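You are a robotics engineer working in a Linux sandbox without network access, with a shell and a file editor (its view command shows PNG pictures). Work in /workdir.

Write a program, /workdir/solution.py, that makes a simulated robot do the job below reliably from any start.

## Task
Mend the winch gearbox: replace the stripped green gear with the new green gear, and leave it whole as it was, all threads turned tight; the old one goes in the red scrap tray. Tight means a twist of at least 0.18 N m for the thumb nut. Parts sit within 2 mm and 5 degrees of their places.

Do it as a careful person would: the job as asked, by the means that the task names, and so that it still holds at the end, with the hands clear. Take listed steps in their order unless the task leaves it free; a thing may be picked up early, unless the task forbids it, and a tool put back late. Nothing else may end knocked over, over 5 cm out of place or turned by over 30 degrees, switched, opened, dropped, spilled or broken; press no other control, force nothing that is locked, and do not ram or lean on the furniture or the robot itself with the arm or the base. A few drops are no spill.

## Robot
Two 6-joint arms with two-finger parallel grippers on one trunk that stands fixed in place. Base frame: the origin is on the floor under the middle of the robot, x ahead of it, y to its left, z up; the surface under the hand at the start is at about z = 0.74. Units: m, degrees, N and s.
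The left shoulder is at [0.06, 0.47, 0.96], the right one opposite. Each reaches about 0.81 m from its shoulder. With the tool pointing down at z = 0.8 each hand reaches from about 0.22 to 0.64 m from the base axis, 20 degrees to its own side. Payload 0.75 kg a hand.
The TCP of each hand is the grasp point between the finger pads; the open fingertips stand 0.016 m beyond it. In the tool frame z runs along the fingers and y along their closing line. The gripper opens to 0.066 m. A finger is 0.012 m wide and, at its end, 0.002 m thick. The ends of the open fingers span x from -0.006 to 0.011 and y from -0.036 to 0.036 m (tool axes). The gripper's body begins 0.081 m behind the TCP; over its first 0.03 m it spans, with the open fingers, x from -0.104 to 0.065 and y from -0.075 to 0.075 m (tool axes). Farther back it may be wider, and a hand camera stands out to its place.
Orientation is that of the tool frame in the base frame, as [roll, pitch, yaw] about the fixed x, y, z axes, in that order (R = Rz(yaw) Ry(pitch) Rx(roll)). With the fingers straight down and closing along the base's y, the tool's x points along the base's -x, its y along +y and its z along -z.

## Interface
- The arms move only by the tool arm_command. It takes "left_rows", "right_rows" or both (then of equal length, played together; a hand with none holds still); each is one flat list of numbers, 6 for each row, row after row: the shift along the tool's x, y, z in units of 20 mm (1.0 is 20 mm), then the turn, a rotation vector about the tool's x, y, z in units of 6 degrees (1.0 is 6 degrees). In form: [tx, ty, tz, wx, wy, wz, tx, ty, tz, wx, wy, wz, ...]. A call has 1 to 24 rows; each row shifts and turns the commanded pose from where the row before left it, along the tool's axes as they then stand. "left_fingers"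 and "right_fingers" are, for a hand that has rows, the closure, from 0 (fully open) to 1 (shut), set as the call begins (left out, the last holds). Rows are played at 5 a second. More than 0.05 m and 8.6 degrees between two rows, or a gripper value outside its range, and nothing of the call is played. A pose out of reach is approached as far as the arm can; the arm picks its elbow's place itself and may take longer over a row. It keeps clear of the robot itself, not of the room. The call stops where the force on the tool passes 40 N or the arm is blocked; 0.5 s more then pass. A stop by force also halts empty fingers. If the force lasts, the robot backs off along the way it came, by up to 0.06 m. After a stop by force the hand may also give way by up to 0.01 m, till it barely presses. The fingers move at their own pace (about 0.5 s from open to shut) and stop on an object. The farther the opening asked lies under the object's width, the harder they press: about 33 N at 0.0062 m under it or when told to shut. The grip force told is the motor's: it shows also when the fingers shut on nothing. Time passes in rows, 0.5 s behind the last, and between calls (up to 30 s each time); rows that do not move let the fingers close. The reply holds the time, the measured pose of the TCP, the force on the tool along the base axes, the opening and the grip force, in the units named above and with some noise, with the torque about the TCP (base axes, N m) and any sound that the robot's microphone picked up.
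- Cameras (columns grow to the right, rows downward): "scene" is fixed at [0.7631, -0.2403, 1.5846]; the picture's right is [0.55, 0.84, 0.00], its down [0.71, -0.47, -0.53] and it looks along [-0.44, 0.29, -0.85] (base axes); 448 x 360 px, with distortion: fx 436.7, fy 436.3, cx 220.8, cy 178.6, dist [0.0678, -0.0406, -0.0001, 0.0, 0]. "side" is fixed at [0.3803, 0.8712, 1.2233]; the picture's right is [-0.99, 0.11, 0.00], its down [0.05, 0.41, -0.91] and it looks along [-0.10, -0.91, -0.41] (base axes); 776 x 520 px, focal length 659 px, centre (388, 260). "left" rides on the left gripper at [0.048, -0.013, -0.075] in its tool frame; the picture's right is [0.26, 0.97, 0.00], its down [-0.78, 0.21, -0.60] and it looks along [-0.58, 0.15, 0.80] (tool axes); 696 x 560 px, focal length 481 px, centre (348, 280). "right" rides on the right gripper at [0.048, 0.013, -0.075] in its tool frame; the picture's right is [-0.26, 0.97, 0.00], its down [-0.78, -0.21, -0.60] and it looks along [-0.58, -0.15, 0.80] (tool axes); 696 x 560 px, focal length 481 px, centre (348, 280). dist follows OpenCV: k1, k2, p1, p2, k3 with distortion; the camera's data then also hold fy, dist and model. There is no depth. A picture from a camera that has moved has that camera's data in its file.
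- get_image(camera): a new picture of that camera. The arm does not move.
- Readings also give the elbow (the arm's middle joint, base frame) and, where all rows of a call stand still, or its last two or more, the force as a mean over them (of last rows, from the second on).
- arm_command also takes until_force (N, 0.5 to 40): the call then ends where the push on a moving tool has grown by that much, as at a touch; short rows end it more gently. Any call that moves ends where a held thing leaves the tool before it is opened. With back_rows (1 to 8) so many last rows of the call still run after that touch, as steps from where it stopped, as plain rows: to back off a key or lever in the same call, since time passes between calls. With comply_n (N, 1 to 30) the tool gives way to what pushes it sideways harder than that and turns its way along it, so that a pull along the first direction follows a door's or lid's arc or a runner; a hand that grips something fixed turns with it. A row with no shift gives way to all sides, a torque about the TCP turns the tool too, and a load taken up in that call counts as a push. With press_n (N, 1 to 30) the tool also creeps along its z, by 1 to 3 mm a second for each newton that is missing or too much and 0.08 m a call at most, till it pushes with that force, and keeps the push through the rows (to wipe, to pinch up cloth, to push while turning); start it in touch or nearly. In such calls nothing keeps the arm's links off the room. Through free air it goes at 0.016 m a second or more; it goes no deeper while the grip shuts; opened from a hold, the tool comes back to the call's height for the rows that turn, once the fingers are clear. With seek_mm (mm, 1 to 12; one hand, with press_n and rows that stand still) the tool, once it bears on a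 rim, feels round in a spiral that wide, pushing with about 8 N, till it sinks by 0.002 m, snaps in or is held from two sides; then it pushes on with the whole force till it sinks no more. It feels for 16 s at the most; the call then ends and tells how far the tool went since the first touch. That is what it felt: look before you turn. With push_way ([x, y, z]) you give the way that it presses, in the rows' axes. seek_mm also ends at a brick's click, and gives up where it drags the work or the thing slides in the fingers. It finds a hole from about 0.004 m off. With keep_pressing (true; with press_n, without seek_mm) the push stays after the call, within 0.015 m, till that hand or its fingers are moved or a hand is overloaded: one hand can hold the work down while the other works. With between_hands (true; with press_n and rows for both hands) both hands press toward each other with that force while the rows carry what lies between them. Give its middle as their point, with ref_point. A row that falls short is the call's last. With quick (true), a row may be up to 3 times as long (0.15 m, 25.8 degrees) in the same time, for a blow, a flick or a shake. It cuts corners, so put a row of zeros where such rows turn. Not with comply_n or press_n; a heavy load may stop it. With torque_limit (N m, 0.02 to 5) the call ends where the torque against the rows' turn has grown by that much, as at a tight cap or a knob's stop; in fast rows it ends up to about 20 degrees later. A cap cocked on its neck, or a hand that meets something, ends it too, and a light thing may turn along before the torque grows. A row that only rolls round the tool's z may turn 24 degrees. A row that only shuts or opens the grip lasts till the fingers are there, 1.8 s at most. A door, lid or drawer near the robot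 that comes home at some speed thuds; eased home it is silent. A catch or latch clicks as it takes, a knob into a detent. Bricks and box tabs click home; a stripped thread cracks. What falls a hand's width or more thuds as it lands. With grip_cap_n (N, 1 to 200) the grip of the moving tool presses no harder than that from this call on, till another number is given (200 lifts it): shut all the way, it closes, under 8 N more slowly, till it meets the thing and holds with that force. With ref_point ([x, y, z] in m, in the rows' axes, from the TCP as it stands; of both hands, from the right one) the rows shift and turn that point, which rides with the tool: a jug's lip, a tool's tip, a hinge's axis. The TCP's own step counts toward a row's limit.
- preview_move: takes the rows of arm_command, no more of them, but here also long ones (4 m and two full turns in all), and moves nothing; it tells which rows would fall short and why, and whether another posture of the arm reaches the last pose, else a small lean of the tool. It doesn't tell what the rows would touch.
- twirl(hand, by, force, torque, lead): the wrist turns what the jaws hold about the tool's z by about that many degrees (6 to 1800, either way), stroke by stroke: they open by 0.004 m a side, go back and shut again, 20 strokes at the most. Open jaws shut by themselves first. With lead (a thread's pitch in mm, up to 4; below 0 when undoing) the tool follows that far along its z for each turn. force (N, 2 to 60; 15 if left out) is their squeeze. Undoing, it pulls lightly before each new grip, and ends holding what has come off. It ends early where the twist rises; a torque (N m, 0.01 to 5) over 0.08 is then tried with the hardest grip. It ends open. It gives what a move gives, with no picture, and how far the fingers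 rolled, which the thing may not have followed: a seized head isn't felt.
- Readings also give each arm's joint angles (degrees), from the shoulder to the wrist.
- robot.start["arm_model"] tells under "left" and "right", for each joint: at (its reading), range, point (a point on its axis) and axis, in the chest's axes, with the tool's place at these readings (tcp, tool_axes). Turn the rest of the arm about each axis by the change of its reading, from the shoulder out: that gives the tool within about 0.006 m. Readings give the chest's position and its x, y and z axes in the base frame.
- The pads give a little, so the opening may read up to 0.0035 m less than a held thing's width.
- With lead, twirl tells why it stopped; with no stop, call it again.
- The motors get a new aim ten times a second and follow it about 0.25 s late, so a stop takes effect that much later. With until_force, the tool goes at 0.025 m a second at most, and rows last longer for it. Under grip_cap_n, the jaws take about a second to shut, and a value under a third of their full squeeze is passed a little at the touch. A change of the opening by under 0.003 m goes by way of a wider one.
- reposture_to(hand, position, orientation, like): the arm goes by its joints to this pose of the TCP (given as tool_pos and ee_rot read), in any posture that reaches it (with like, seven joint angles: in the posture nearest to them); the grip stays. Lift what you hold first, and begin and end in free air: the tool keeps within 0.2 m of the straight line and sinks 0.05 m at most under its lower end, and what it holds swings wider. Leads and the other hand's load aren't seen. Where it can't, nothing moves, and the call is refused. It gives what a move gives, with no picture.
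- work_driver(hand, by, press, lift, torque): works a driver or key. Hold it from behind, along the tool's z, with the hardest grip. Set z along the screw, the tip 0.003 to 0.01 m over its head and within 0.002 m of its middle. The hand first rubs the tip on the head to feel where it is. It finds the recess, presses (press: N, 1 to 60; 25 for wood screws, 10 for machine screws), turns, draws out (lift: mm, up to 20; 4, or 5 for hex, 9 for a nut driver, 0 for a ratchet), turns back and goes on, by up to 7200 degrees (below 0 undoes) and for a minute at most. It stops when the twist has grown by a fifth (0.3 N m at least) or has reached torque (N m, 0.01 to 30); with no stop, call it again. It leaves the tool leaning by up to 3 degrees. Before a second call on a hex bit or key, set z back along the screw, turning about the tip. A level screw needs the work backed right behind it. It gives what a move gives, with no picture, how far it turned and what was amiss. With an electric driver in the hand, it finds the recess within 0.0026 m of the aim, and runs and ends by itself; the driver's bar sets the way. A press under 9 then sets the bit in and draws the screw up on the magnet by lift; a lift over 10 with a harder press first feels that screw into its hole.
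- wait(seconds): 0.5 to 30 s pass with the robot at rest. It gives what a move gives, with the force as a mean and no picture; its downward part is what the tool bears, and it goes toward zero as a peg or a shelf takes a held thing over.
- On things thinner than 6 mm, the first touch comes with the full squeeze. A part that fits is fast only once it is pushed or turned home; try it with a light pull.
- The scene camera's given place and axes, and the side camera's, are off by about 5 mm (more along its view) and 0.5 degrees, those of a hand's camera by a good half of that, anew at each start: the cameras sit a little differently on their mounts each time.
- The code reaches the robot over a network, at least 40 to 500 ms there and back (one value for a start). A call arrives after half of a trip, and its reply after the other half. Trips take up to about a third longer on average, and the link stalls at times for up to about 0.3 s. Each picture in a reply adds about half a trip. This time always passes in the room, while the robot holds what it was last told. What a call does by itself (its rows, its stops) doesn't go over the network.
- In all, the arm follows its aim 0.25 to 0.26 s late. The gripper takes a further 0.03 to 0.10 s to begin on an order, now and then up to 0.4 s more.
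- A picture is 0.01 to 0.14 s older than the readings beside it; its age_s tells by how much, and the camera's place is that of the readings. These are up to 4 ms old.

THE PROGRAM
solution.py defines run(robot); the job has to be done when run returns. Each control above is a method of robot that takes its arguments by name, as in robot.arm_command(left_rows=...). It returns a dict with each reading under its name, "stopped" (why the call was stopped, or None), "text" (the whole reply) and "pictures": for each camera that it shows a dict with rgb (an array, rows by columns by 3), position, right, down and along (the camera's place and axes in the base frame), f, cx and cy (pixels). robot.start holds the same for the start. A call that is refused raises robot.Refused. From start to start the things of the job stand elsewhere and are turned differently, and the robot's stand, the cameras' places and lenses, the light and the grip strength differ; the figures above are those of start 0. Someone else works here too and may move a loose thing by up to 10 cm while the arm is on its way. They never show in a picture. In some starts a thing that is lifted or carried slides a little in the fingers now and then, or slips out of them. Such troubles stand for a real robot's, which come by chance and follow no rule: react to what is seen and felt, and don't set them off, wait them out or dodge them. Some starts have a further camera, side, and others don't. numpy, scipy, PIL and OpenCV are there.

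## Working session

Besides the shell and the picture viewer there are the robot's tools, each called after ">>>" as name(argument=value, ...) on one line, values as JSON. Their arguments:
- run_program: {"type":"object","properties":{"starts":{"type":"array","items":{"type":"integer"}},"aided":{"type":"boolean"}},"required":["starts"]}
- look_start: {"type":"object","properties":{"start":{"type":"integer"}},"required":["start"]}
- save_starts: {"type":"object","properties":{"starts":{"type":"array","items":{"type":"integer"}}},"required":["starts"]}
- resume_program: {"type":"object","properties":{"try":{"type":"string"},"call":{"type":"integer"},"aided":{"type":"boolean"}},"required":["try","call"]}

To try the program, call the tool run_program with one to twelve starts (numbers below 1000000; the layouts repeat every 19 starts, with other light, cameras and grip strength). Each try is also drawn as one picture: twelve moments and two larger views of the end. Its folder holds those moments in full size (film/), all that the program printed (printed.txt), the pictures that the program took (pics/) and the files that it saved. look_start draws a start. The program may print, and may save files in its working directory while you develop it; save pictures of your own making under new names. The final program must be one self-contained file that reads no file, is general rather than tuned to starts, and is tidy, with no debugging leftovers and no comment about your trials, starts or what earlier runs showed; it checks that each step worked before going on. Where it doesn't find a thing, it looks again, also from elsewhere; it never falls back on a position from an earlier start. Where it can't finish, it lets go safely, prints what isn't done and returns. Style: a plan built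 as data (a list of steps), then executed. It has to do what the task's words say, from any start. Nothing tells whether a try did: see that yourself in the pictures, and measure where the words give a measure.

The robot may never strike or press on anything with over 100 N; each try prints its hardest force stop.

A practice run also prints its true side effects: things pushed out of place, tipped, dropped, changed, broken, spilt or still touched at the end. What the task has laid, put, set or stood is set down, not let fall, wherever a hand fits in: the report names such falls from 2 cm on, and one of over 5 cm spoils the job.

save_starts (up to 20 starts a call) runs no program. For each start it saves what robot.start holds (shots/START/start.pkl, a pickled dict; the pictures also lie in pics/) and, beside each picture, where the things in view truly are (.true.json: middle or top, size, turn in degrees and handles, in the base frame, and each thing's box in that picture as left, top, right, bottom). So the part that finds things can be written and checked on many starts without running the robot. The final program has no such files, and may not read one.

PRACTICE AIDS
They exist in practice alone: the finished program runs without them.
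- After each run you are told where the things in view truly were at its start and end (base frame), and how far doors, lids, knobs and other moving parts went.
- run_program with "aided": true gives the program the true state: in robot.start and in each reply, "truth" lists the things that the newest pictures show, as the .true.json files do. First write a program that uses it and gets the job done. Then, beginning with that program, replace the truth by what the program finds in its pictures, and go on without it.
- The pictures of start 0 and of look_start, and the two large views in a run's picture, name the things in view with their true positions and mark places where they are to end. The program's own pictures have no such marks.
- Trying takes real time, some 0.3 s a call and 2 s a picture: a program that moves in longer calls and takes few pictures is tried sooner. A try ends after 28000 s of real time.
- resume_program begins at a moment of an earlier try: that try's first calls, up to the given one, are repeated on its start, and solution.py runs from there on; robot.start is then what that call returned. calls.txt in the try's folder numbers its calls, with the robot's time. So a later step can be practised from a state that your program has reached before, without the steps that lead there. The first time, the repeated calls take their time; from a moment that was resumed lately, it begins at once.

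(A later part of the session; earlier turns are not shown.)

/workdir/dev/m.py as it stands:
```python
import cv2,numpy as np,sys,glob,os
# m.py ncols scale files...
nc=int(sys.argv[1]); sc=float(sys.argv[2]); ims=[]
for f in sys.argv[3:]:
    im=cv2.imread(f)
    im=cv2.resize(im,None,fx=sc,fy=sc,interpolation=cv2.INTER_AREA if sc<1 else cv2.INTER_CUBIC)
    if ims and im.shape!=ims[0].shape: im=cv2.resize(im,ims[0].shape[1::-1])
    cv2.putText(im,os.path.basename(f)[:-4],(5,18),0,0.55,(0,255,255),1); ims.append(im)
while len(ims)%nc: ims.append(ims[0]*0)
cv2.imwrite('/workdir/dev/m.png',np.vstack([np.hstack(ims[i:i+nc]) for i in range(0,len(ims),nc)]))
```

```bash
cd /workdir && cat src/70_work* src/90_plan* dev/debug.py dev/build.sh dev/L.sh dev/ed.py
```

```text
# ---------------------------------------------------------------- the work

class Mechanic(Lookout):
    """The steps of the job. Each takes things as it finds them, so it can be tried again."""
    PITCH = 1.25                      # of the studs' thread
    THREAD = 7.3                      # how far a nut rises before it comes off
    TIGHT = 0.38                      # N m by the wrist's reading, which holds some friction

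    # ---- taking and putting down

    def close_on(self, arm, part):
        arm.fingers(0)
        say("      shut %.1f" % arm.opening, "F", arm.force)
        if abs(arm.opening - part.width + 1) > 3.5:
            arm.fingers(part.width + 14)
            raise Trouble(f"the fingers missed the {part.name}")

    def reach_for(self, arm, part, tool):
        """Brings the open fingers round a part, looking on the way; tool() is the pose that they are to have."""
        for _ in range(3):
            above = arm.leaning(shifted(tool(), UP * 32))
            self.travel(arm, above, opening=part.width + 26)
            if part.mounted:
                self.look(arm)
            else:
                pose, score = self.measure(arm.picture(), part, part.place, 3, 4 if part.round else 1.5)
                if score < 0.3:
                    raise Trouble(f"the {part.name} is no longer where it was")
                self.put(part, pose)
            if apart(above, tool()) < 6:
                arm.go(tool(), pace=8, opening=part.width + 14)
                return arm.aim(tool(), within=0.8, height=2, turn=3 if part.round else 0.5)
        raise Trouble(f"the hand does not get over the {part.name}")

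    def lift(self, arm, part):
        """Lifts what the fingers have closed on, and checks that it came along."""
        mounted = part.mounted
        by = part.post - part.seat[2, 3] - self.rise(part) + 18 if mounted else 35
        self.put(part, self.pose_of(part), arm)
        arm.go(arm.leaning(shifted(arm.tool(), UP * by)), pace=4)
        self.check_hold(part, self.look(arm) if mounted else arm.picture())

    def take(self, arm, part, grip):
        if grip is None:
            raise Trouble(f"the {part.name} is out of reach")
        say("take", part.name, arm.name, "lean %.0f roll %.0f" % (tilt(grip, -UP), arm.roll_at(self.pose_of(part) @ grip)), self.pose_of(part)[:3, 3], "tilt %.0f" % tilt(self.pose_of(part)))
        self.reach_for(arm, part, lambda: self.pose_of(part) @ grip)
        self.close_on(arm, part)
        self.lift(arm, part)

    def pick_up(self, part, goal=None):
        """Takes a part so that it can be brought to goal, by way of the table if no arm reaches both."""
        if part.hand:
            return
        if not part.mounted:
            self.locate(part)
        poses = [self.pose_of(part)] + ([] if goal is None else [goal])
        (cost, grip), arm = min(((self.choose_grip(arm, part, poses), arm) for arm in self.arms),
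                                key=lambda option: option[0][0])
        say("choice", part.name, arm.name, "cost %.1f" % cost)
        giver, taker, relays = self.nearest_arm(poses[0]), self.nearest_arm(poses[-1]), [(np.inf, None, None)]
        if cost > 20 and giver is not taker:
            for rank, spot in enumerate(self.free_spots(part, self.arms)[:30]):
                first, handing = self.choose_grip(giver, part, [poses[0], spot])
                relays.append((rank / 8 + first + self.choose_grip(taker, part, [spot, goal])[0], handing, spot))
        total, handing, spot = min(relays, key=lambda relay: relay[0])
        say("relay", "%.1f" % total, None if spot is None else spot[:2, 3])
        if total + 8 < cost:
            self.take(giver, part, handing)
            self.set_down(part, spot)
            return self.pick_up(part, goal)
        if grip is None:
            (cost, grip), arm = self.choose_grip(giver, part, poses, range(28, 56, 3)), giver
        self.take(arm, part, grip)

    def let_go(self, part, mounted=False):
        """Opens the fingers and draws the hand up from the part."""
        arm = part.hand or self.nearest_arm(self.pose_of(part))
        self.put(part, self.pose_of(part), mounted=mounted)
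        arm.fingers(part.width + 14)
        arm.go(arm.leaning(shifted(arm.tool(), UP * 35)), pace=8)
        arm.fingers(part.width + 30)

    def carry_over(self, part, spot):
        """Brings the held part above a spot; gives the pose in which it is to be put there."""
        arm, pose = part.hand, spot @ self.choose_yaw(part, spot)
        self.travel(arm, arm.leaning(shifted(pose, UP * 42) @ inv(part.place)))
        return pose

    def set_down(self, part, spot):
        arm, pose = part.hand, self.carry_over(part, spot)
        self.check_hold(part, arm.picture())
        arm.go(shifted(pose, UP * 6) @ inv(part.place), pace=6)
        arm.sink(self.pose_of(part)[2, 3] - pose[2, 3] + 5)
        height = self.pose_of(part)[2, 3] - pose[2, 3]
        say("      set down", part.name, pose[:3, 3], "height %.1f" % height, "F", arm.force)
        if height > 7:
            self.mapped += 9 * (np.linalg.norm(GRID - pose[:3, 3], axis=2) < part.radius)
            raise Trouble(f"something is in the way under the {part.name}")
        self.let_go(part)
        found, score = self.measure(arm.picture(), part, part.place, 2, 2)
        if score < 0.27:
            raise Trouble(f"the {part.name} did not stay where it was put")
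        self.put(part, found)

    def put_aside(self, part):
        """Sets the held part down on the bare table."""
        if part.hand:
            spots = self.free_spots(part, [part.hand])
            if not spots:
                raise Trouble(f"there is no room for the {part.name}")
            self.set_down(part, spots[0])

    # ---- the bar and the gears

    def take_off(self, part):
        if part.mounted:
            self.pick_up(part)

    def in_tray(self, part):
        return not part.hand and np.abs(apply(inv(self.tray.place), self.pose_of(part)[:3, 3])[:2]).max() < 40

    def scrap(self, part):
        """Takes a part out and sets it down in the scrap tray."""
        if not part.mounted and not part.hand:
            self.locate(part)
            self.find_scrap_tray()
        if self.in_tray(part):
            return
        self.pick_up(part, self.tray.place)
        arm = part.hand
        for _ in range(3):
            self.carry_over(part, shifted(self.tray.place, UP * 4))
            view = arm.picture()
            view.cover(apply(inv(view.pose) @ self.pose_of(part), part.corners))
            before, seen = self.tray.place, find_tray(view)
            say("      tray", before[:3, 3], seen if seen is None else seen[:3, 3])
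            if seen is None:
                self.park(arm)
                self.find_scrap_tray()
            else:
                self.tray.place = seen
                if apart(before, seen) < 25:
                    break
        self.set_down(part, shifted(self.tray.place, UP * 4))
        seen = find_tray(self.view_of(arm, self.tray.place[:3, 3]))
        self.tray.place = self.tray.place if seen is None else seen
        if seen is None or not self.in_tray(part):
            raise Trouble(f"the {part.name} is not in the tray")

    def present(self, part, turn):
        """Sets the held part on the top of its post, turned so about its axis."""
        arm, top = part.hand, part.post - part.seat[2, 3]

        def above(height):
            return arm.leaning(self.seat(part) @ shifted(turn, UP * height) @ inv(part.place), part.place[:3, 3])

        for _ in range(3):
            self.travel(arm, above(top + 28))
            self.check_hold(part, self.look(arm))
            if apart(self.pose_of(part), self.seat(part)) < 7:
                arm.go(above(top + 4), pace=5)
                arm.aim(above(top + 4), part.place[:3, 3], within=0.6, height=2.8, turn=3 if part.round else 0.15)
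                say("      aimed", rel(self, part))
                arm.sink(self.rise(part) - top + 5)
                say("      touched", rel(self, part), "F", arm.force)
                return
        raise Trouble(f"the {part.name} does not get over its post")

    def seated(self, part):
        off = self.off_seat(part)
        return off[2, 3] + np.hypot(*off[2, :2]) * (0 if part.round else part.length / 2) < 1.6

    def fit(self, part):
        """Puts a gear on its axle or the bar on its studs."""
        if part.mounted and self.seated(part):
            return
        self.pick_up(part, self.seat(part))
        arm, top = part.hand, part.post - part.seat[2, 3]
        self.present(part, self.choose_yaw(part, self.seat(part)))
        if self.rise(part) > top - 2.2:
            arm.press(5, point=part.place[:3, 3], seek_mm=4)
            say("      sought", rel(self, part))
            self.check_hold(part, self.look(arm))
            if self.rise(part) > top - 1.5:
                raise Trouble(f"the {part.name} did not go onto its post")
        if self.rise(part) > 10:
            arm.sink(self.rise(part) - 4)
            say("      sunk", rel(self, part))
        for _ in range(4):
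            if part.toothed and 3 < self.rise(part) < 12:
                arm.press(5, [2] * 4 + [-2] * 8 + [2] * 4, part.place[:3, 3])
                say("      wiggled", rel(self, part))
            else:
                arm.sink(min(self.rise(part), 6) + 3)
                say("      sunk", rel(self, part), "F", arm.force)
            self.check_hold(part, self.look(arm))
            if self.seated(part):
                self.let_go(part, mounted=True)
                if self.check_mounted(part, self.look(arm, without=part)) and self.seated(part):
                    return
                break
        raise Trouble(f"the {part.name} did not go down to its seat")

    # ---- the nuts

    def stroke_for(self, arm, nut):
        """The lean of the grip on a nut, and how far the hand can turn it to either side of straight out."""
        at = self.seat(nut)[:3, 3]
        if arm.distance(at) < 600:
            return 0, 155
        halves = [half for half in range(15, 80, 5) for side in (-1, 1)
                  if arm.stretch(frame(at=at + 7 * UP) @ nut.grip(arm.outward(at) + side * half, 26)) > arm.REACH - 4]
        if halves[:1] == [15]:
            raise Trouble(f"the {nut.name} is out of reach")
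        return 26, min(halves + [80]) - 5

    def grip_nut(self, arm, nut, way):
        """Grips a nut on its stud for a stroke to the left (way 1) or right; gives the stroke's angle."""
        lean, half = self.stroke_for(arm, nut)

        def tool():
            at = self.pose_of(nut)[:3, 3]
            return arm.leaning(frame(at=at) @ nut.grip(arm.outward(at) - way * half, lean))

        if np.linalg.norm(arm.miss(tool())) < 8 and abs(tilt(arm.tool(), -UP) - lean) < 8:
            arm.fingers(nut.width + 12)
            arm.turn(-way * half - arm.roll_at(arm.tool()), self.seat(nut)[:3, 3])
        else:
            self.reach_for(arm, nut, tool)
        pose, score = self.measure(self.look(arm, without=nut), nut, self.pose_of(nut), (0.3, 0.3, 1.5), 0.3)
        seen = (inv(self.seat(nut)) @ pose)[2, 3]
        say("      rise %.2f seen %.2f" % (self.rise(nut), seen), "miss", arm.miss(tool()))
        if score < 0.2:
            self.put(nut, pose)
            raise Trouble(f"the {nut.name} is not on its stud")
        nut.place = shifted(nut.place, UP * 0.3 * (seen - self.rise(nut)))
        arm.aim(tool(), within=1.0, height=2)
        self.close_on(arm, nut)
        return 2 * half

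    def turn_nut(self, arm, nut, by):
        rise = self.PITCH * by / 360
        arm.turn(by, self.seat(nut)[:3, 3], rise)
        nut.place = shifted(nut.place, UP * rise)
        say("      turned %d rise %.2f" % (by, self.rise(nut)), "T", arm.torque, "roll T %.2f" % (arm.torque @ arm.tool()[:3, 2]), "F", arm.force)

    def unscrew(self, nut):
        arm = self.nearest_arm(self.seat(nut))
        for _ in range(40):
            if not nut.mounted:
                return
            self.turn_nut(arm, nut, self.grip_nut(arm, nut, 1))
            if self.rise(nut) > self.THREAD + 0.2:
                nut.place = shifted(nut.seat, UP * self.THREAD)
                self.lift(arm, nut)
        raise Trouble(f"the {nut.name} does not come off")

    def start_nut(self, nut):
        """Fetches a nut, sets it on its stud and gives it the first stroke."""
        arm = self.nearest_arm(self.seat(nut))
        lean, half = self.stroke_for(arm, nut)
        if nut.hand and (nut.hand is not arm or abs(tilt(nut.place, -UP) - lean) > 10):
            self.put_aside(nut)
        if not nut.hand:
            self.locate(nut)
            self.take(arm, nut, self.choose_grip(arm, nut, [nut.place], [lean])[1])
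        self.present(nut, upright((0, 0, 0), half - arm.roll_at(self.seat(nut) @ inv(nut.place))))
        self.put(nut, shifted(self.seat(nut), UP * self.THREAD), mounted=True)
        self.turn_nut(arm, nut, -2 * half)

    def screw_on(self, nut):
        """Turns a nut down its stud until it is tight."""
        if not nut.mounted:
            self.start_nut(nut)
        arm = self.nearest_arm(self.seat(nut))
        for _ in range(45):
            left, firm = self.grip_nut(arm, nut, -1), 0
            while left > 1:
                twist = -arm.torque @ arm.tool()[:3, 2]
                step = min(left, 5 if firm else max(15, (self.rise(nut) - 0.8) / self.PITCH * 360))
                self.turn_nut(arm, nut, -step)
                left, twist = left - step, abs(arm.torque @ arm.tool()[:3, 2])
                firm = firm + (twist > 0.2) if twist > 0.15 else 0
                if self.rise(nut) < 1.2 and (twist > self.TIGHT or firm > 8):
                    self.let_go(nut, mounted=True)
                    if self.check_mounted(nut, self.look(arm, without=nut)) and self.seated(nut):
                        return
                    raise Trouble(f"the {nut.name} is tight before it is down")
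        raise Trouble(f"the {nut.name} does not get tight")

    # ---- after a mishap, and at the end

    def recover(self):
        """Notes what the hands have lost, and takes them up from the work."""
        for arm in self.arms:
            part = arm.holding
            if part:
                arm.fingers(0)
            if part and arm.opening < part.width - 5:
                self.put(part, upright((*self.pose_of(part)[:2, 3], TABLE), azimuth(self.pose_of(part)[:3, 0])))
            if not arm.holding and arm.opening < 36:
                arm.fingers(arm.opening + 12)
            arm.go(arm.leaning(self.raised(arm, shifted(arm.tool(), UP * 5))), pace=5)

    def stand_clear(self):
        for arm in self.arms:
            if arm.holding:
                self.put_aside(arm.holding)
            self.park(arm)

# ---------------------------------------------------------------- the plan

PLAN = [
    ("look the bench over", Mechanic.survey, None),
    ("unscrew the", Mechanic.unscrew, "drum-end nut"),
    ("put aside the", Mechanic.put_aside, "drum-end nut"),
    ("unscrew the", Mechanic.unscrew, "motor-end nut"),
    ("put aside the", Mechanic.put_aside, "motor-end nut"),
    ("lift off the", Mechanic.take_off, "bridge bar"),
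    ("put aside the", Mechanic.put_aside, "bridge bar"),
    ("lift off the", Mechanic.take_off, "drum gear"),
    ("put aside the", Mechanic.put_aside, "drum gear"),
    ("scrap the", Mechanic.scrap, "stripped gear"),
    ("fit the", Mechanic.fit, "new gear"),
    ("fit the", Mechanic.fit, "drum gear"),
    ("fit the", Mechanic.fit, "bridge bar"),
    ("screw on the", Mechanic.screw_on, "motor-end nut"),
    ("screw on the", Mechanic.screw_on, "drum-end nut"),
    ("take the hands away", Mechanic.stand_clear, None),
]
TRIES = 6


def wording(step):
    return f"{step[0]} {step[2] or ''}".strip()


def carry_out(mechanic, step):
    """Does a step, trying again after a mishap; tells whether it worked."""
    _, action, name = step
    for attempt in range(TRIES):
        try:
            if attempt:
                mechanic.recover()
            action(mechanic, *([mechanic.parts[name]] if name else []))
            return True
        except (Trouble, mechanic.robot.Refused) as trouble:
            print(f"{wording(step)}: {trouble}")
            say("TROUBLE", wording(step), trouble, "| call", mechanic.robot._n)
    return False


def run(robot):
    mechanic = Mechanic(robot)
    for index, step in enumerate(PLAN):
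        if not carry_out(mechanic, step):
            print("Not done:", "; ".join(wording(step) for step in PLAN[index:-1]))
            carry_out(mechanic, PLAN[-1])
            return
    print("The gearbox is mended.")

import pickle as _pickle
cv2.setNumThreads(1)
_log = open("log.txt", "w")
_count = [0]
_events = []
np.set_printoptions(precision=2, suppress=True, linewidth=200)


def say(*words):
    print(*words, file=_log, flush=True)


def note(what, view=None, fit=None, six=None):
    _count[0] += 1
    name = "n%03d_%s" % (_count[0], what.replace(" ", "_"))
    if fit is not None:
        say(name, "call %d" % (len(_events) - 1 + (_RESUME[1] if _RESUME else 0)), "score %.2f n %d" % (fit.score, fit.count), six[:3], six[3:] / DEG)
        im = (255 * (view.rgb[..., ::-1] / 255.) ** 0.75).astype(np.uint8)
        for p in view.pixels(fit.samples(fit.motion)[:, :3]):
            cv2.circle(im, tuple(np.round(p * 8).astype(int)), 5, (255, 0, 255), -1, cv2.LINE_AA, 3)
        cv2.imwrite(name + ".jpg", im, [1, 80])


_REPLAY = None


class _Spy:
    def __init__(self, robot):
        self.last = {}
        self._robot, self.start, self.Refused, self._n, self._old = robot, robot.start, getattr(robot, "Refused", Exception), 0, []
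        if _REPLAY:
            self._old = _load(_REPLAY[0])[:_REPLAY[1] + 1]
            self.start = self._old[0][2]
        _events.append(("start", {}, dict(self.start)))

    def __getattr__(self, name):
        def call(**arguments):
            self._n += 1
            if self._n < len(self._old):
                assert self._old[self._n][0] == name, ("replay differs", self._n, name)
                reply = dict(self._old[self._n][2])
                reply["pictures"] = {c: dict(p, rgb=cv2.imdecode(p["rgb"], 1)) for c, p in reply.get("pictures", {}).items()}
            else:
                reply = getattr(self._robot, name)(**arguments)
            self.last = reply if reply.get("truth") else getattr(self, "last", reply)
            keep = dict(reply)
            keep["pictures"] = {c: dict(p, rgb=cv2.imencode(".jpg", p["rgb"], [1, 97, cv2.IMWRITE_JPEG_SAMPLING_FACTOR, cv2.IMWRITE_JPEG_SAMPLING_FACTOR_444])[1]) for c, p in (reply.get("pictures") or {}).items()}
            if self._n < len(self._old):
                keep = self._old[self._n][2]
            else:
                reply = dict(reply, pictures={c: dict(p, rgb=cv2.imdecode(p["rgb"], 1)) for c, p in keep["pictures"].items()}) if _LOSSY else reply
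            _events.append((name, arguments, keep))
            if reply.get("stopped") or name not in ("arm_command", "get_image"):
                extra = [l for l in reply.get("text", "").split("\n") if not l.startswith(("left", "right", "chest"))]
                say("  call", self._n, name, {k: v for k, v in arguments.items() if not k.endswith("rows")}, "->", reply.get("stopped"), extra)
            return reply
        return call


_LOSSY = True


def _save():
    with open("events.pkl", "ab") as f:
        for e in _events[_saved[0]:]:
            _pickle.dump(e, f)
    for e in _events[_saved[0]:]:
        e[2].pop("pictures", None)
    _saved[0] = len(_events)


def _load(run):
    out = []
    with open("/workdir/runs/%s/events.pkl" % run, "rb") as f:
        while f.peek(1):
            out.append(_pickle.load(f))
    return out


_saved = [0]


def _truth(robot):
    return [(t["name"], np.round(1000 * np.array(t["centre"])), t.get("yaw"), t.get("tilt")) for t in robot.last.get("truth", []) if "centre" in t]


def rel(b, part):
    p = b.off_seat(part)
    return "rel %s tilt %s yaw %.1f" % (p[:3, 3], p[:2, 2] / DEG, azimuth(p[:3, 0]))


def note_map(b, view, bare, seen):
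    _count[0] += 1
    im = view.from_above(view.rgb, GRID_X, GRID_Y, TABLE)[0][..., ::-1] * seen[..., None]
    im = (255 * (im / 255) ** 0.7).astype(np.uint8)
    marked = im.copy(); marked[bare & seen, 1] = 255
    total = np.dstack([255 * b.bare / np.maximum(b.mapped, 1)] * 3).astype(np.uint8)
    cv2.imwrite("n%03d_map.jpg" % _count[0], np.vstack([x[::-1, ::-1] for x in (im, marked, total)]))


def _plain(b):
    def flat(o, skip):
        return {k: copy.deepcopy(v) for k, v in vars(o).items() if k not in skip}
    return dict(bench=flat(b, ("robot", "arms", "parts", "slots", "tray")),
                arms=[dict(flat(a, ("robot", "values", "holding")), holding=a.holding and a.holding.name) for a in b.arms],
                parts={n: dict({k: copy.deepcopy(v) for k, v in vars(p).items() if k in ("place", "mounted")}, hand=p.hand and p.hand.name, phases=[s.phase for s in p.solids if s.teeth]) for n, p in b.parts.items()})


def _restore(b, data):
    for k, v in data["bench"].items():
        if k == "state":
            b.state[:] = v
        else:
            setattr(b, k, v)
    arms = {a.name: a for a in b.arms}
    for a, d in zip(b.arms, data["arms"]):
        vars(a).update(d)
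        a.holding = b.parts.get(d["holding"])
    for n, d in data["parts"].items():
        p = b.parts[n]
        vars(p).update({k: v for k, v in d.items() if k != "phases"})
        p.hand = arms.get(d["hand"])
        for s, phase in zip([s for s in p.solids if s.teeth], d["phases"]):
            s.set_phase(phase)


_RESUME = None


def checkpoint(b, index):
    n = b.robot._n
    start = dict(b.robot.start)
    _pickle.dump((_plain(b), start, index), open("ck%04d.pkl" % n, "wb"))
    clock = max([e[2].get("clock", 0) for e in _events[-30:]])
    say("CHECKPOINT", n, "step", index, wording(PLAN[index]), "clock %.0f" % clock, "cpu %.0f" % __import__("time").process_time())
    _save()


def tr(robot):
    say("    truth", "; ".join("%s %d %d %d y%d t%d" % (n[:7], *c, y, t or 0) for n, c, y, t in _truth(robot) if any(w in n for w in ("nut", "case", "bar", "green", "drum", "scrap"))))


_STOP = 99


def run(robot):
    robot = _Spy(robot)
    try:
        first = 0
        if _RESUME:
            data, start, first = _pickle.load(open("/workdir/runs/%s/ck%04d.pkl" % _RESUME, "rb"))
            robot.start, robot._n = start, _RESUME[1]
        b = Mechanic(robot)
        if _RESUME:
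            _restore(b, data)
        globals()["_B"] = b
        for index in range(first, min(len(PLAN), _STOP)):
            checkpoint(b, index)
            if not carry_out(b, PLAN[index]):
                print("Not done from", wording(PLAN[index])); say("FAILED", wording(PLAN[index]))
                carry_out(b, PLAN[-1])
                break
            tr(robot)
        else:
            print("Reached step", min(len(PLAN), _STOP), "of", len(PLAN)); say("DONE")
    except Exception:
        import traceback; say(traceback.format_exc()); print(traceback.format_exc())
    _save()
#!/bin/bash
# [R=run,call] build.sh experiment.py
cd /workdir; cat src/[1-9]*.py dev/debug.py "$@" > solution.py
if [ -n "$R" ]; then echo "_RESUME = ('${R%,*}', ${R#*,})" >> solution.py; fi
python3 -m py_compile solution.py && rm -rf __pycache__
#!/bin/bash
# L.sh run from-pattern nlines [width]
awk -v p="$2" -v n="$3" '$0~p&&!f{f=1} f&&c++<n' /workdir/runs/$1/log.txt | grep -v "surprise [0-9]\.\|surprise 1[0-9]\." | sed -e 's/  */ /g; s/\[ /[/g; s/ \]/]/g' | cut -c1-${4:-170}
def sub(path, old, new, count=1):
    path='/workdir/src/'+path if '/' not in path else path
    import glob
    path=glob.glob(path+'*')[0]
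    s=open(path).read(); assert old in s, (path, old); open(path,'w').write(s.replace(old,new,count))
```

```bash
cd /workdir && grep -n "CHECKPOINT\|TROUBLE" runs/023_start4/log.txt | cut -c1-200; echo; grep -n "CHECKPOINT\|TROUBLE" runs/023_start7/log.txt | cut -c1-200
```

```text
1:CHECKPOINT 0 step 0 look the bench over clock 0 cpu 0
33:CHECKPOINT 36 step 1 unscrew the drum-end nut clock 65 cpu 7
83:CHECKPOINT 84 step 2 put aside the drum-end nut clock 146 cpu 10
89:CHECKPOINT 93 step 3 unscrew the motor-end nut clock 165 cpu 11
122:TROUBLE unscrew the motor-end nut the left hand was stopped: stopped in row 21 (left hand): the held thing left the tool; the commanded pose is now the measured one | call 140
202:CHECKPOINT 248 step 4 put aside the motor-end nut clock 465 cpu 20
208:CHECKPOINT 256 step 5 lift off the bridge bar clock 480 cpu 20
220:CHECKPOINT 265 step 6 put aside the bridge bar clock 497 cpu 21
226:CHECKPOINT 274 step 7 lift off the drum gear clock 515 cpu 22
238:CHECKPOINT 284 step 8 put aside the drum gear clock 533 cpu 22
244:CHECKPOINT 293 step 9 scrap the stripped gear clock 551 cpu 23
263:CHECKPOINT 316 step 10 fit the new gear clock 589 cpu 24
270:TROUBLE fit the new gear the right hand cannot reach [458. 149. 785.] | call 324
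291:TROUBLE fit the new gear the fingers missed the new gear | call 359
299:TROUBLE fit the new gear the fingers missed the new gear | call 375
327:CHECKPOINT 407 step 11 fit the drum gear clock 765 cpu 31
335:TROUBLE fit the drum gear the right hand was stopped: stopped in row 7 (right hand): the force on the tool passed its limit at 40 N (the readings are from after the stop); the commanded pose is no
344:TROUBLE fit the drum gear the fingers missed the drum gear | call 425
382:CHECKPOINT 458 step 12 fit the bridge bar clock 855 cpu 34
390:TROUBLE fit the bridge bar the fingers missed the bridge bar | call 469
426:TROUBLE fit the bridge bar the bridge bar did not go down to its seat | call 502
459:TROUBLE fit the bridge bar the bridge bar did not go down to its seat | call 522
492:TROUBLE fit the bridge bar the bridge bar did not go down to its seat | call 543
525:TROUBLE fit the bridge bar the bridge bar did not go down to its seat | call 564
562:TROUBLE fit the bridge bar the bridge bar did not go down to its seat | call 587

1:CHECKPOINT 0 step 0 look the bench over clock 0 cpu 0
33:CHECKPOINT 36 step 1 unscrew the drum-end nut clock 72 cpu 7
83:CHECKPOINT 88 step 2 put aside the drum-end nut clock 171 cpu 10
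89:CHECKPOINT 97 step 3 unscrew the motor-end nut clock 192 cpu 10
139:CHECKPOINT 144 step 4 put aside the motor-end nut clock 288 cpu 13
145:CHECKPOINT 153 step 5 lift off the bridge bar clock 308 cpu 13
157:CHECKPOINT 163 step 6 put aside the bridge bar clock 326 cpu 14
163:CHECKPOINT 172 step 7 lift off the drum gear clock 346 cpu 15
175:CHECKPOINT 183 step 8 put aside the drum gear clock 367 cpu 16
181:CHECKPOINT 192 step 9 scrap the stripped gear clock 388 cpu 16
207:TROUBLE scrap the stripped gear the stripped gear did not stay where it was put | call 224
283:CHECKPOINT 324 step 10 fit the new gear clock 648 cpu 27
311:CHECKPOINT 348 step 11 fit the drum gear clock 689 cpu 28
319:TROUBLE fit the drum gear the right hand was stopped: stopped in row 8 (right hand): the force on the tool passed its limit at 47 N (the readings are from after the stop); the commanded pose is no
346:CHECKPOINT 383 step 12 fit the bridge bar clock 758 cpu 30
383:TROUBLE fit the bridge bar the bridge bar did not go down to its seat | call 414
410:TROUBLE fit the bridge bar the bridge bar did not go down to its seat | call 433
418:TROUBLE fit the bridge bar the left hand was stopped: stopped in row 9 (left hand): the held thing left the tool; the commanded pose is now the measured one | call 444
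431:TROUBLE fit the bridge bar the bridge bar is no longer where it was | call 454
474:TROUBLE fit the bridge bar the bridge bar is out of reach | call 466
479:TROUBLE fit the bridge bar the bridge bar is out of reach | call 471
```

```bash
cd /workdir && dev/L.sh 023_start7 "CHECKPOINT.*step 5" 95 190
```

```text
CHECKPOINT 153 step 5 lift off the bridge bar clock 308 cpu 13
choice bridge bar left cost 0.5
relay inf None
take bridge bar left lean 0 roll -25 [290.96 -23.5 818.] tilt 0
n062_sight_left call 155 score 0.48 n 647 [0.86 0.51 0.55] [-0. -0.08 0.27]
 shut 19.0 F [-7.2 16.4 0.]
n063_sight_left call 163 score 0.50 n 186 [0.4 0.06 0.77] [-0.02 -0.03 -0.02]
n064_measure_bridge_bar call 163 score 0.65 n 51 [0.01 -0.12 0.35] [0.01 -0.28 0.1]
 in hand [0.78 0.12 17.87] [0.32 -1.01 -57.29] open 19.0 rel [-0.36 -0.02 28.62] tilt [0.65 -0.08] yaw 0.1
 truth gearbox 288 -21 786 y-89 t0; green g 431 130 757 y-106 t0; blue dr 288 -76 804 y-89 t0; bridge 288 -21 850 y-89 t1; thumb n 347 389 747 y170 t0; thumb n 419 -65 747 y109 t0; strippe 2
CHECKPOINT 163 step 6 put aside the bridge bar clock 326 cpu 14
n065_measure_bridge_bar call 166 score 0.51 n 59 [0.32 0. -0.99] [0.37 -0.23 -0.43]
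 in hand [0.46 0.01 18.86] [0.7 -1.21 -57.28] open 19.0 rel [-474.33 85.86 -36.6] tilt [-0.73 -0.08] yaw 119.3
 set down bridge bar [372. 456. 740.] height -0.2 F [-9. 1.8 26.9]
n066_measure_bridge_bar call 172 score 0.70 n 203 [-0.17 -3.68 3.07] [1.65 0.38 0.05]
 truth gearbox 288 -21 786 y-89 t0; green g 431 130 757 y-106 t0; blue dr 288 -76 804 y-89 t0; bridge 363 447 744 y31 t0; thumb n 347 389 747 y170 t0; thumb n 419 -65 747 y109 t0; strippe 29
CHECKPOINT 172 step 7 lift off the drum gear clock 346 cpu 15
choice drum gear right cost 0.0
relay inf None
take drum gear right lean 0 roll 1 [290.48 -77.82 792.] tilt 0
n067_sight_right call 175 score 0.45 n 805 [-0.74 -0.71 0.2] [-0.07 -0.01 0.14]
 shut 28.5 F [-3.4 -5.5 3.]
n068_sight_right call 183 score 0.47 n 146 [-0. -0.27 -0.08] [-0.06 -0.15 0.03]
n069_measure_drum_gear call 183 score 0.49 n 171 [0.14 0.43 -0.7] [0.63 0.8 0.39]
 in hand [-1.26 0.35 30.14] [0.49 -1.42 -57.28] open 28.5 rel [0.63 -0.51 47.21] tilt [0.19 0.9] yaw 0.9
 truth gearbox 288 -21 786 y-89 t0; green g 431 130 757 y-106 t0; blue dr 288 -76 853 y-89 t0; bridge 363 447 744 y31 t0; thumb n 347 389 747 y170 t0; thumb n 419 -65 747 y109 t0; strippe 29
CHECKPOINT 183 step 8 put aside the drum gear clock 367 cpu 16
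n070_measure_drum_gear call 186 score 0.47 n 175 [0.15 -0.32 -0.37] [-1.08 0.45 -0.36]
 in hand [-1.32 -0.2 30.51] [0.06 -0.34 -57.29] open 28.5 rel [420.73 65.1 -11.66] tilt [-0.07 0.35] yaw -60.7
 set down drum gear [356. -504. 740.] height -1.3 F [-9.5 -1.5 24.4]
n071_measure_drum_gear call 192 score 0.50 n 299 [-1.12 -2.23 0.74] [-1.86 0.95 0.07]
 truth gearbox 288 -21 786 y-89 t0; green g 431 130 757 y-106 t0; blue dr 357 -492 752 y-151 t0; bridge 363 447 744 y31 t0; thumb n 347 389 747 y170 t0; thumb n 419 -65 747 y109 t0; strippe 
CHECKPOINT 192 step 9 scrap the stripped gear clock 388 cpu 16
choice stripped gear right cost 0.1
relay inf None
take stripped gear right lean 0 roll -2 [291.15 -41. 783.] tilt 0
n072_sight_right call 194 score 0.48 n 574 [-0.04 0.48 0.36] [-0.03 -0.03 -0.04]
 shut 12.7 F [-5.9 -9.1 0.8]
n073_sight_right call 202 score 0.44 n 160 [0.04 0.44 -0.16] [-0.12 0.06 0.08]
n074_measure_stripped_gear call 202 score 0.40 n 174 [0.72 0.08 -1.4] [2.55 0.34 0.54]
 in hand [-0.57 0.03 39.85] [2.78 -1.51 -57.21] open 12.7 rel [-0.27 1.54 53.65] tilt [2.12 0.53] yaw 0.8
find tray 0.29796604812145233
 tray [354.9 -225.08 740.] None
find tray 0.2948433831334114
find tray 0.5805592834949493
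find tray 0.2824999690055847
 tray [383.74 -323.67 740.] None
find tray 0.2957494854927063
find tray 0.5793256610631943
find tray 0.2749999463558197
 tray [383.68 -323.68 740.] None
find tray 0.31068890914320946
n075_measure_stripped_gear call 218 score 0.45 n 173 [-0.14 -0.09 0.55] [-0.84 -0.66 -0.46]
 in hand [-0.38 -0.3 39.32] [2.79 -0.44 -57.23] open 12.5 rel [168.13 80.04 5.06] tilt [-0.81 -0.82] yaw -22.9
 set down stripped gear [368.32 -209.42 744.] height -0.3 F [0.8 2.3 11.7]
n076_measure_stripped_gear call 224 score 0.23 n 308 [-7.62 0.64 -1.8] [-2.63 -0.92 1.01]
TROUBLE scrap the stripped gear the stripped gear did not stay where it was put | call 224
n077_measure_stripped_gear call 228 score 0.14 n 352 [-18.42 2.45 -5.8] [-8.23 -13.9 1.38]
n078_measure_stripped_gear call 228 score 0.14 n 351 [-0.05 -0.03 0.02] [-0.42 0.12 1.17]
n079_measure_stripped_gear call 232 score 0.24 n 315 [4.8 -1.39 -1.52] [3.65 -0.65 1.02]
n080_measure_stripped_gear call 232 score 0.24 n 316 [0.2 0.02 -0.18] [0.15 -0.2 0.03]
n081_measure_stripped_gear call 235 score 0.20 n 323 [1.9 2.35 0.12] [1.62 4.26 1.41]
n082_measure_stripped_gear call 235 score 0.20 n 323 [0.08 0.03 -0.12] [0.13 0.05 0.7]
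n083_measure_stripped_gear call 238 score 0.13 n 329 [-4.81 -3.56 -4.78] [-9.58 -1.28 -0.67]
n084_measure_stripped_gear call 238 score 0.13 n 331 [0.06 -0.11 -0.03] [-0.64 -0.35 -0.57]
n085_measure_stripped_gear call 241 score 0.26 n 312 [4.92 -1.59 -1.54] [3.74 -0.88 -0.09]
n086_measure_stripped_gear call 241 score 0.26 n 313 [0.33 -0.02 -0.38] [0.45 -0.12 0.37]
n087_measure_stripped_gear call 244 score 0.19 n 324 [2.12 2.26 -0.41] [1.3 3.74 1.69]
n088_measure_stripped_gear call 244 score 0.19 n 328 [0.03 0.12 -0.06] [-0.58 -0.41 0.82]
n089_measure_stripped_gear call 246 score 0.24 n 190 [-7.96 -2.23 2.02] [7.52 -3.32 -0.14]
n090_measure_stripped_gear call 246 score 0.23 n 189 [-0.07 -0.02 0.3] [0.3 0.03 -0.08]
n091_measure_stripped_gear call 248 score 0.18 n 336 [0.92 0.26 4.46] [3.52 -3.97 -0.71]
n092_measure_stripped_gear call 248 score 0.18 n 335 [-0.01 -0.09 0.22] [-0.46 -0.19 0.68]
n093_measure_stripped_gear call 248 score 0.29 n 304 [0.28 2.16 0.19] [-5.98 3.78 -2.01]
n094_measure_stripped_gear call 248 score 0.29 n 302 [-0.05 0.01 -0.08] [-0.48 0.29 -1.2]
find tray 0.4862036108970642
n095_measure_stripped_gear call 252 score 0.22 n 309 [0.66 0.31 3.39] [5.52 1.14 0.13]
n096_measure_stripped_gear call 252 score 0.20 n 308 [-0. -0.07 -0.06] [-0.2 0.56 -0.57]
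n097_measure_stripped_gear call 255 score 0.23 n 308 [2.69 -0.77 0.66] [5.27 1.28 0.81]
n098_measure_stripped_gear call 255 score 0.23 n 307 [0.02 -0.03 -0.06] [0.05 0.03 0.15]
n099_measure_stripped_gear call 258 score 0.18 n 329 [2.53 2.51 -0.42] [3.33 2.23 0.68]
n100_measure_stripped_gear call 258 score 0.19 n 329 [-0.01 0.18 -0.08] [0.58 -0.12 0.48]
n101_measure_stripped_gear call 261 score 0.12 n 328 [-5.12 -3.56 -4.32] [-9.33 -1.06 -1.81]
n102_measure_stripped_gear call 261 score 0.13 n 330 [0.09 -0.04 -0.03] [-0.43 -0.48 -1.25]
n103_measure_stripped_gear call 264 score 0.28 n 314 [3.56 -3.08 -1.35] [-0.57 1.95 0.12]
n104_measure_stripped_gear call 264 score 0.28 n 315 [0.19 -0.06 -0.27] [0.15 -0.01 -0.05]
choice stripped gear left cost inf
relay 2.6 [388. 8.]
take stripped gear left lean 0 roll -3 [437.92 123.51 738.39] tilt 2
```

```bash
cd /workdir/runs/023_start7 && ls n07[4-9]* n08[0-1]* && python3 ../../dev/m.py 3 0.7 n074* n075* n076* n077* n079* n081* && grep -n "truth" log.txt | sed -n '9,12p' | cut -c1-400
```

```text
n074_measure_stripped_gear.jpg
n075_measure_stripped_gear.jpg
n076_measure_stripped_gear.jpg
n077_measure_stripped_gear.jpg
n078_measure_stripped_gear.jpg
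n079_measure_stripped_gear.jpg
n080_measure_stripped_gear.jpg
n081_measure_stripped_gear.jpg
180:    truth gearbox 288 -21 786 y-89 t0; green g 431 130 757 y-106 t0; blue dr 357 -492 752 y-151 t0; bridge  363 447 744 y31 t0; thumb n 347 389 747 y170 t0; thumb n 419 -65 747 y109 t0; strippe 290 -39 800 y-89 t0; red scr 365 -288 755 y-81 t0
282:    truth gearbox 288 -21 786 y-89 t0; green g 387 -313 761 y-155 t0; blue dr 357 -492 752 y-151 t0; bridge  363 447 744 y31 t0; thumb n 347 389 747 y170 t0; thumb n 419 -65 747 y109 t0; strippe 370 -196 757 y-98 t0; red scr 367 -292 755 y-82 t0
310:    truth gearbox 288 -21 786 y-89 t0; green g 387 -313 761 y-155 t0; blue dr 357 -492 752 y-151 t0; bridge  363 447 744 y31 t0; thumb n 347 389 747 y170 t0; thumb n 419 -65 747 y109 t0; strippe 290 -40 800 y-89 t0; red scr 367 -292 755 y-82 t0
345:    truth gearbox 288 -21 786 y-89 t0; green g 387 -313 761 y-155 t0; blue dr 288 -76 804 y-89 t0; bridge  363 447 744 y31 t0; thumb n 347 389 747 y170 t0; thumb n 419 -65 747 y109 t0; strippe 290 -39 800 y-93 t0; red scr 367 -292 755 y-82 t0
```

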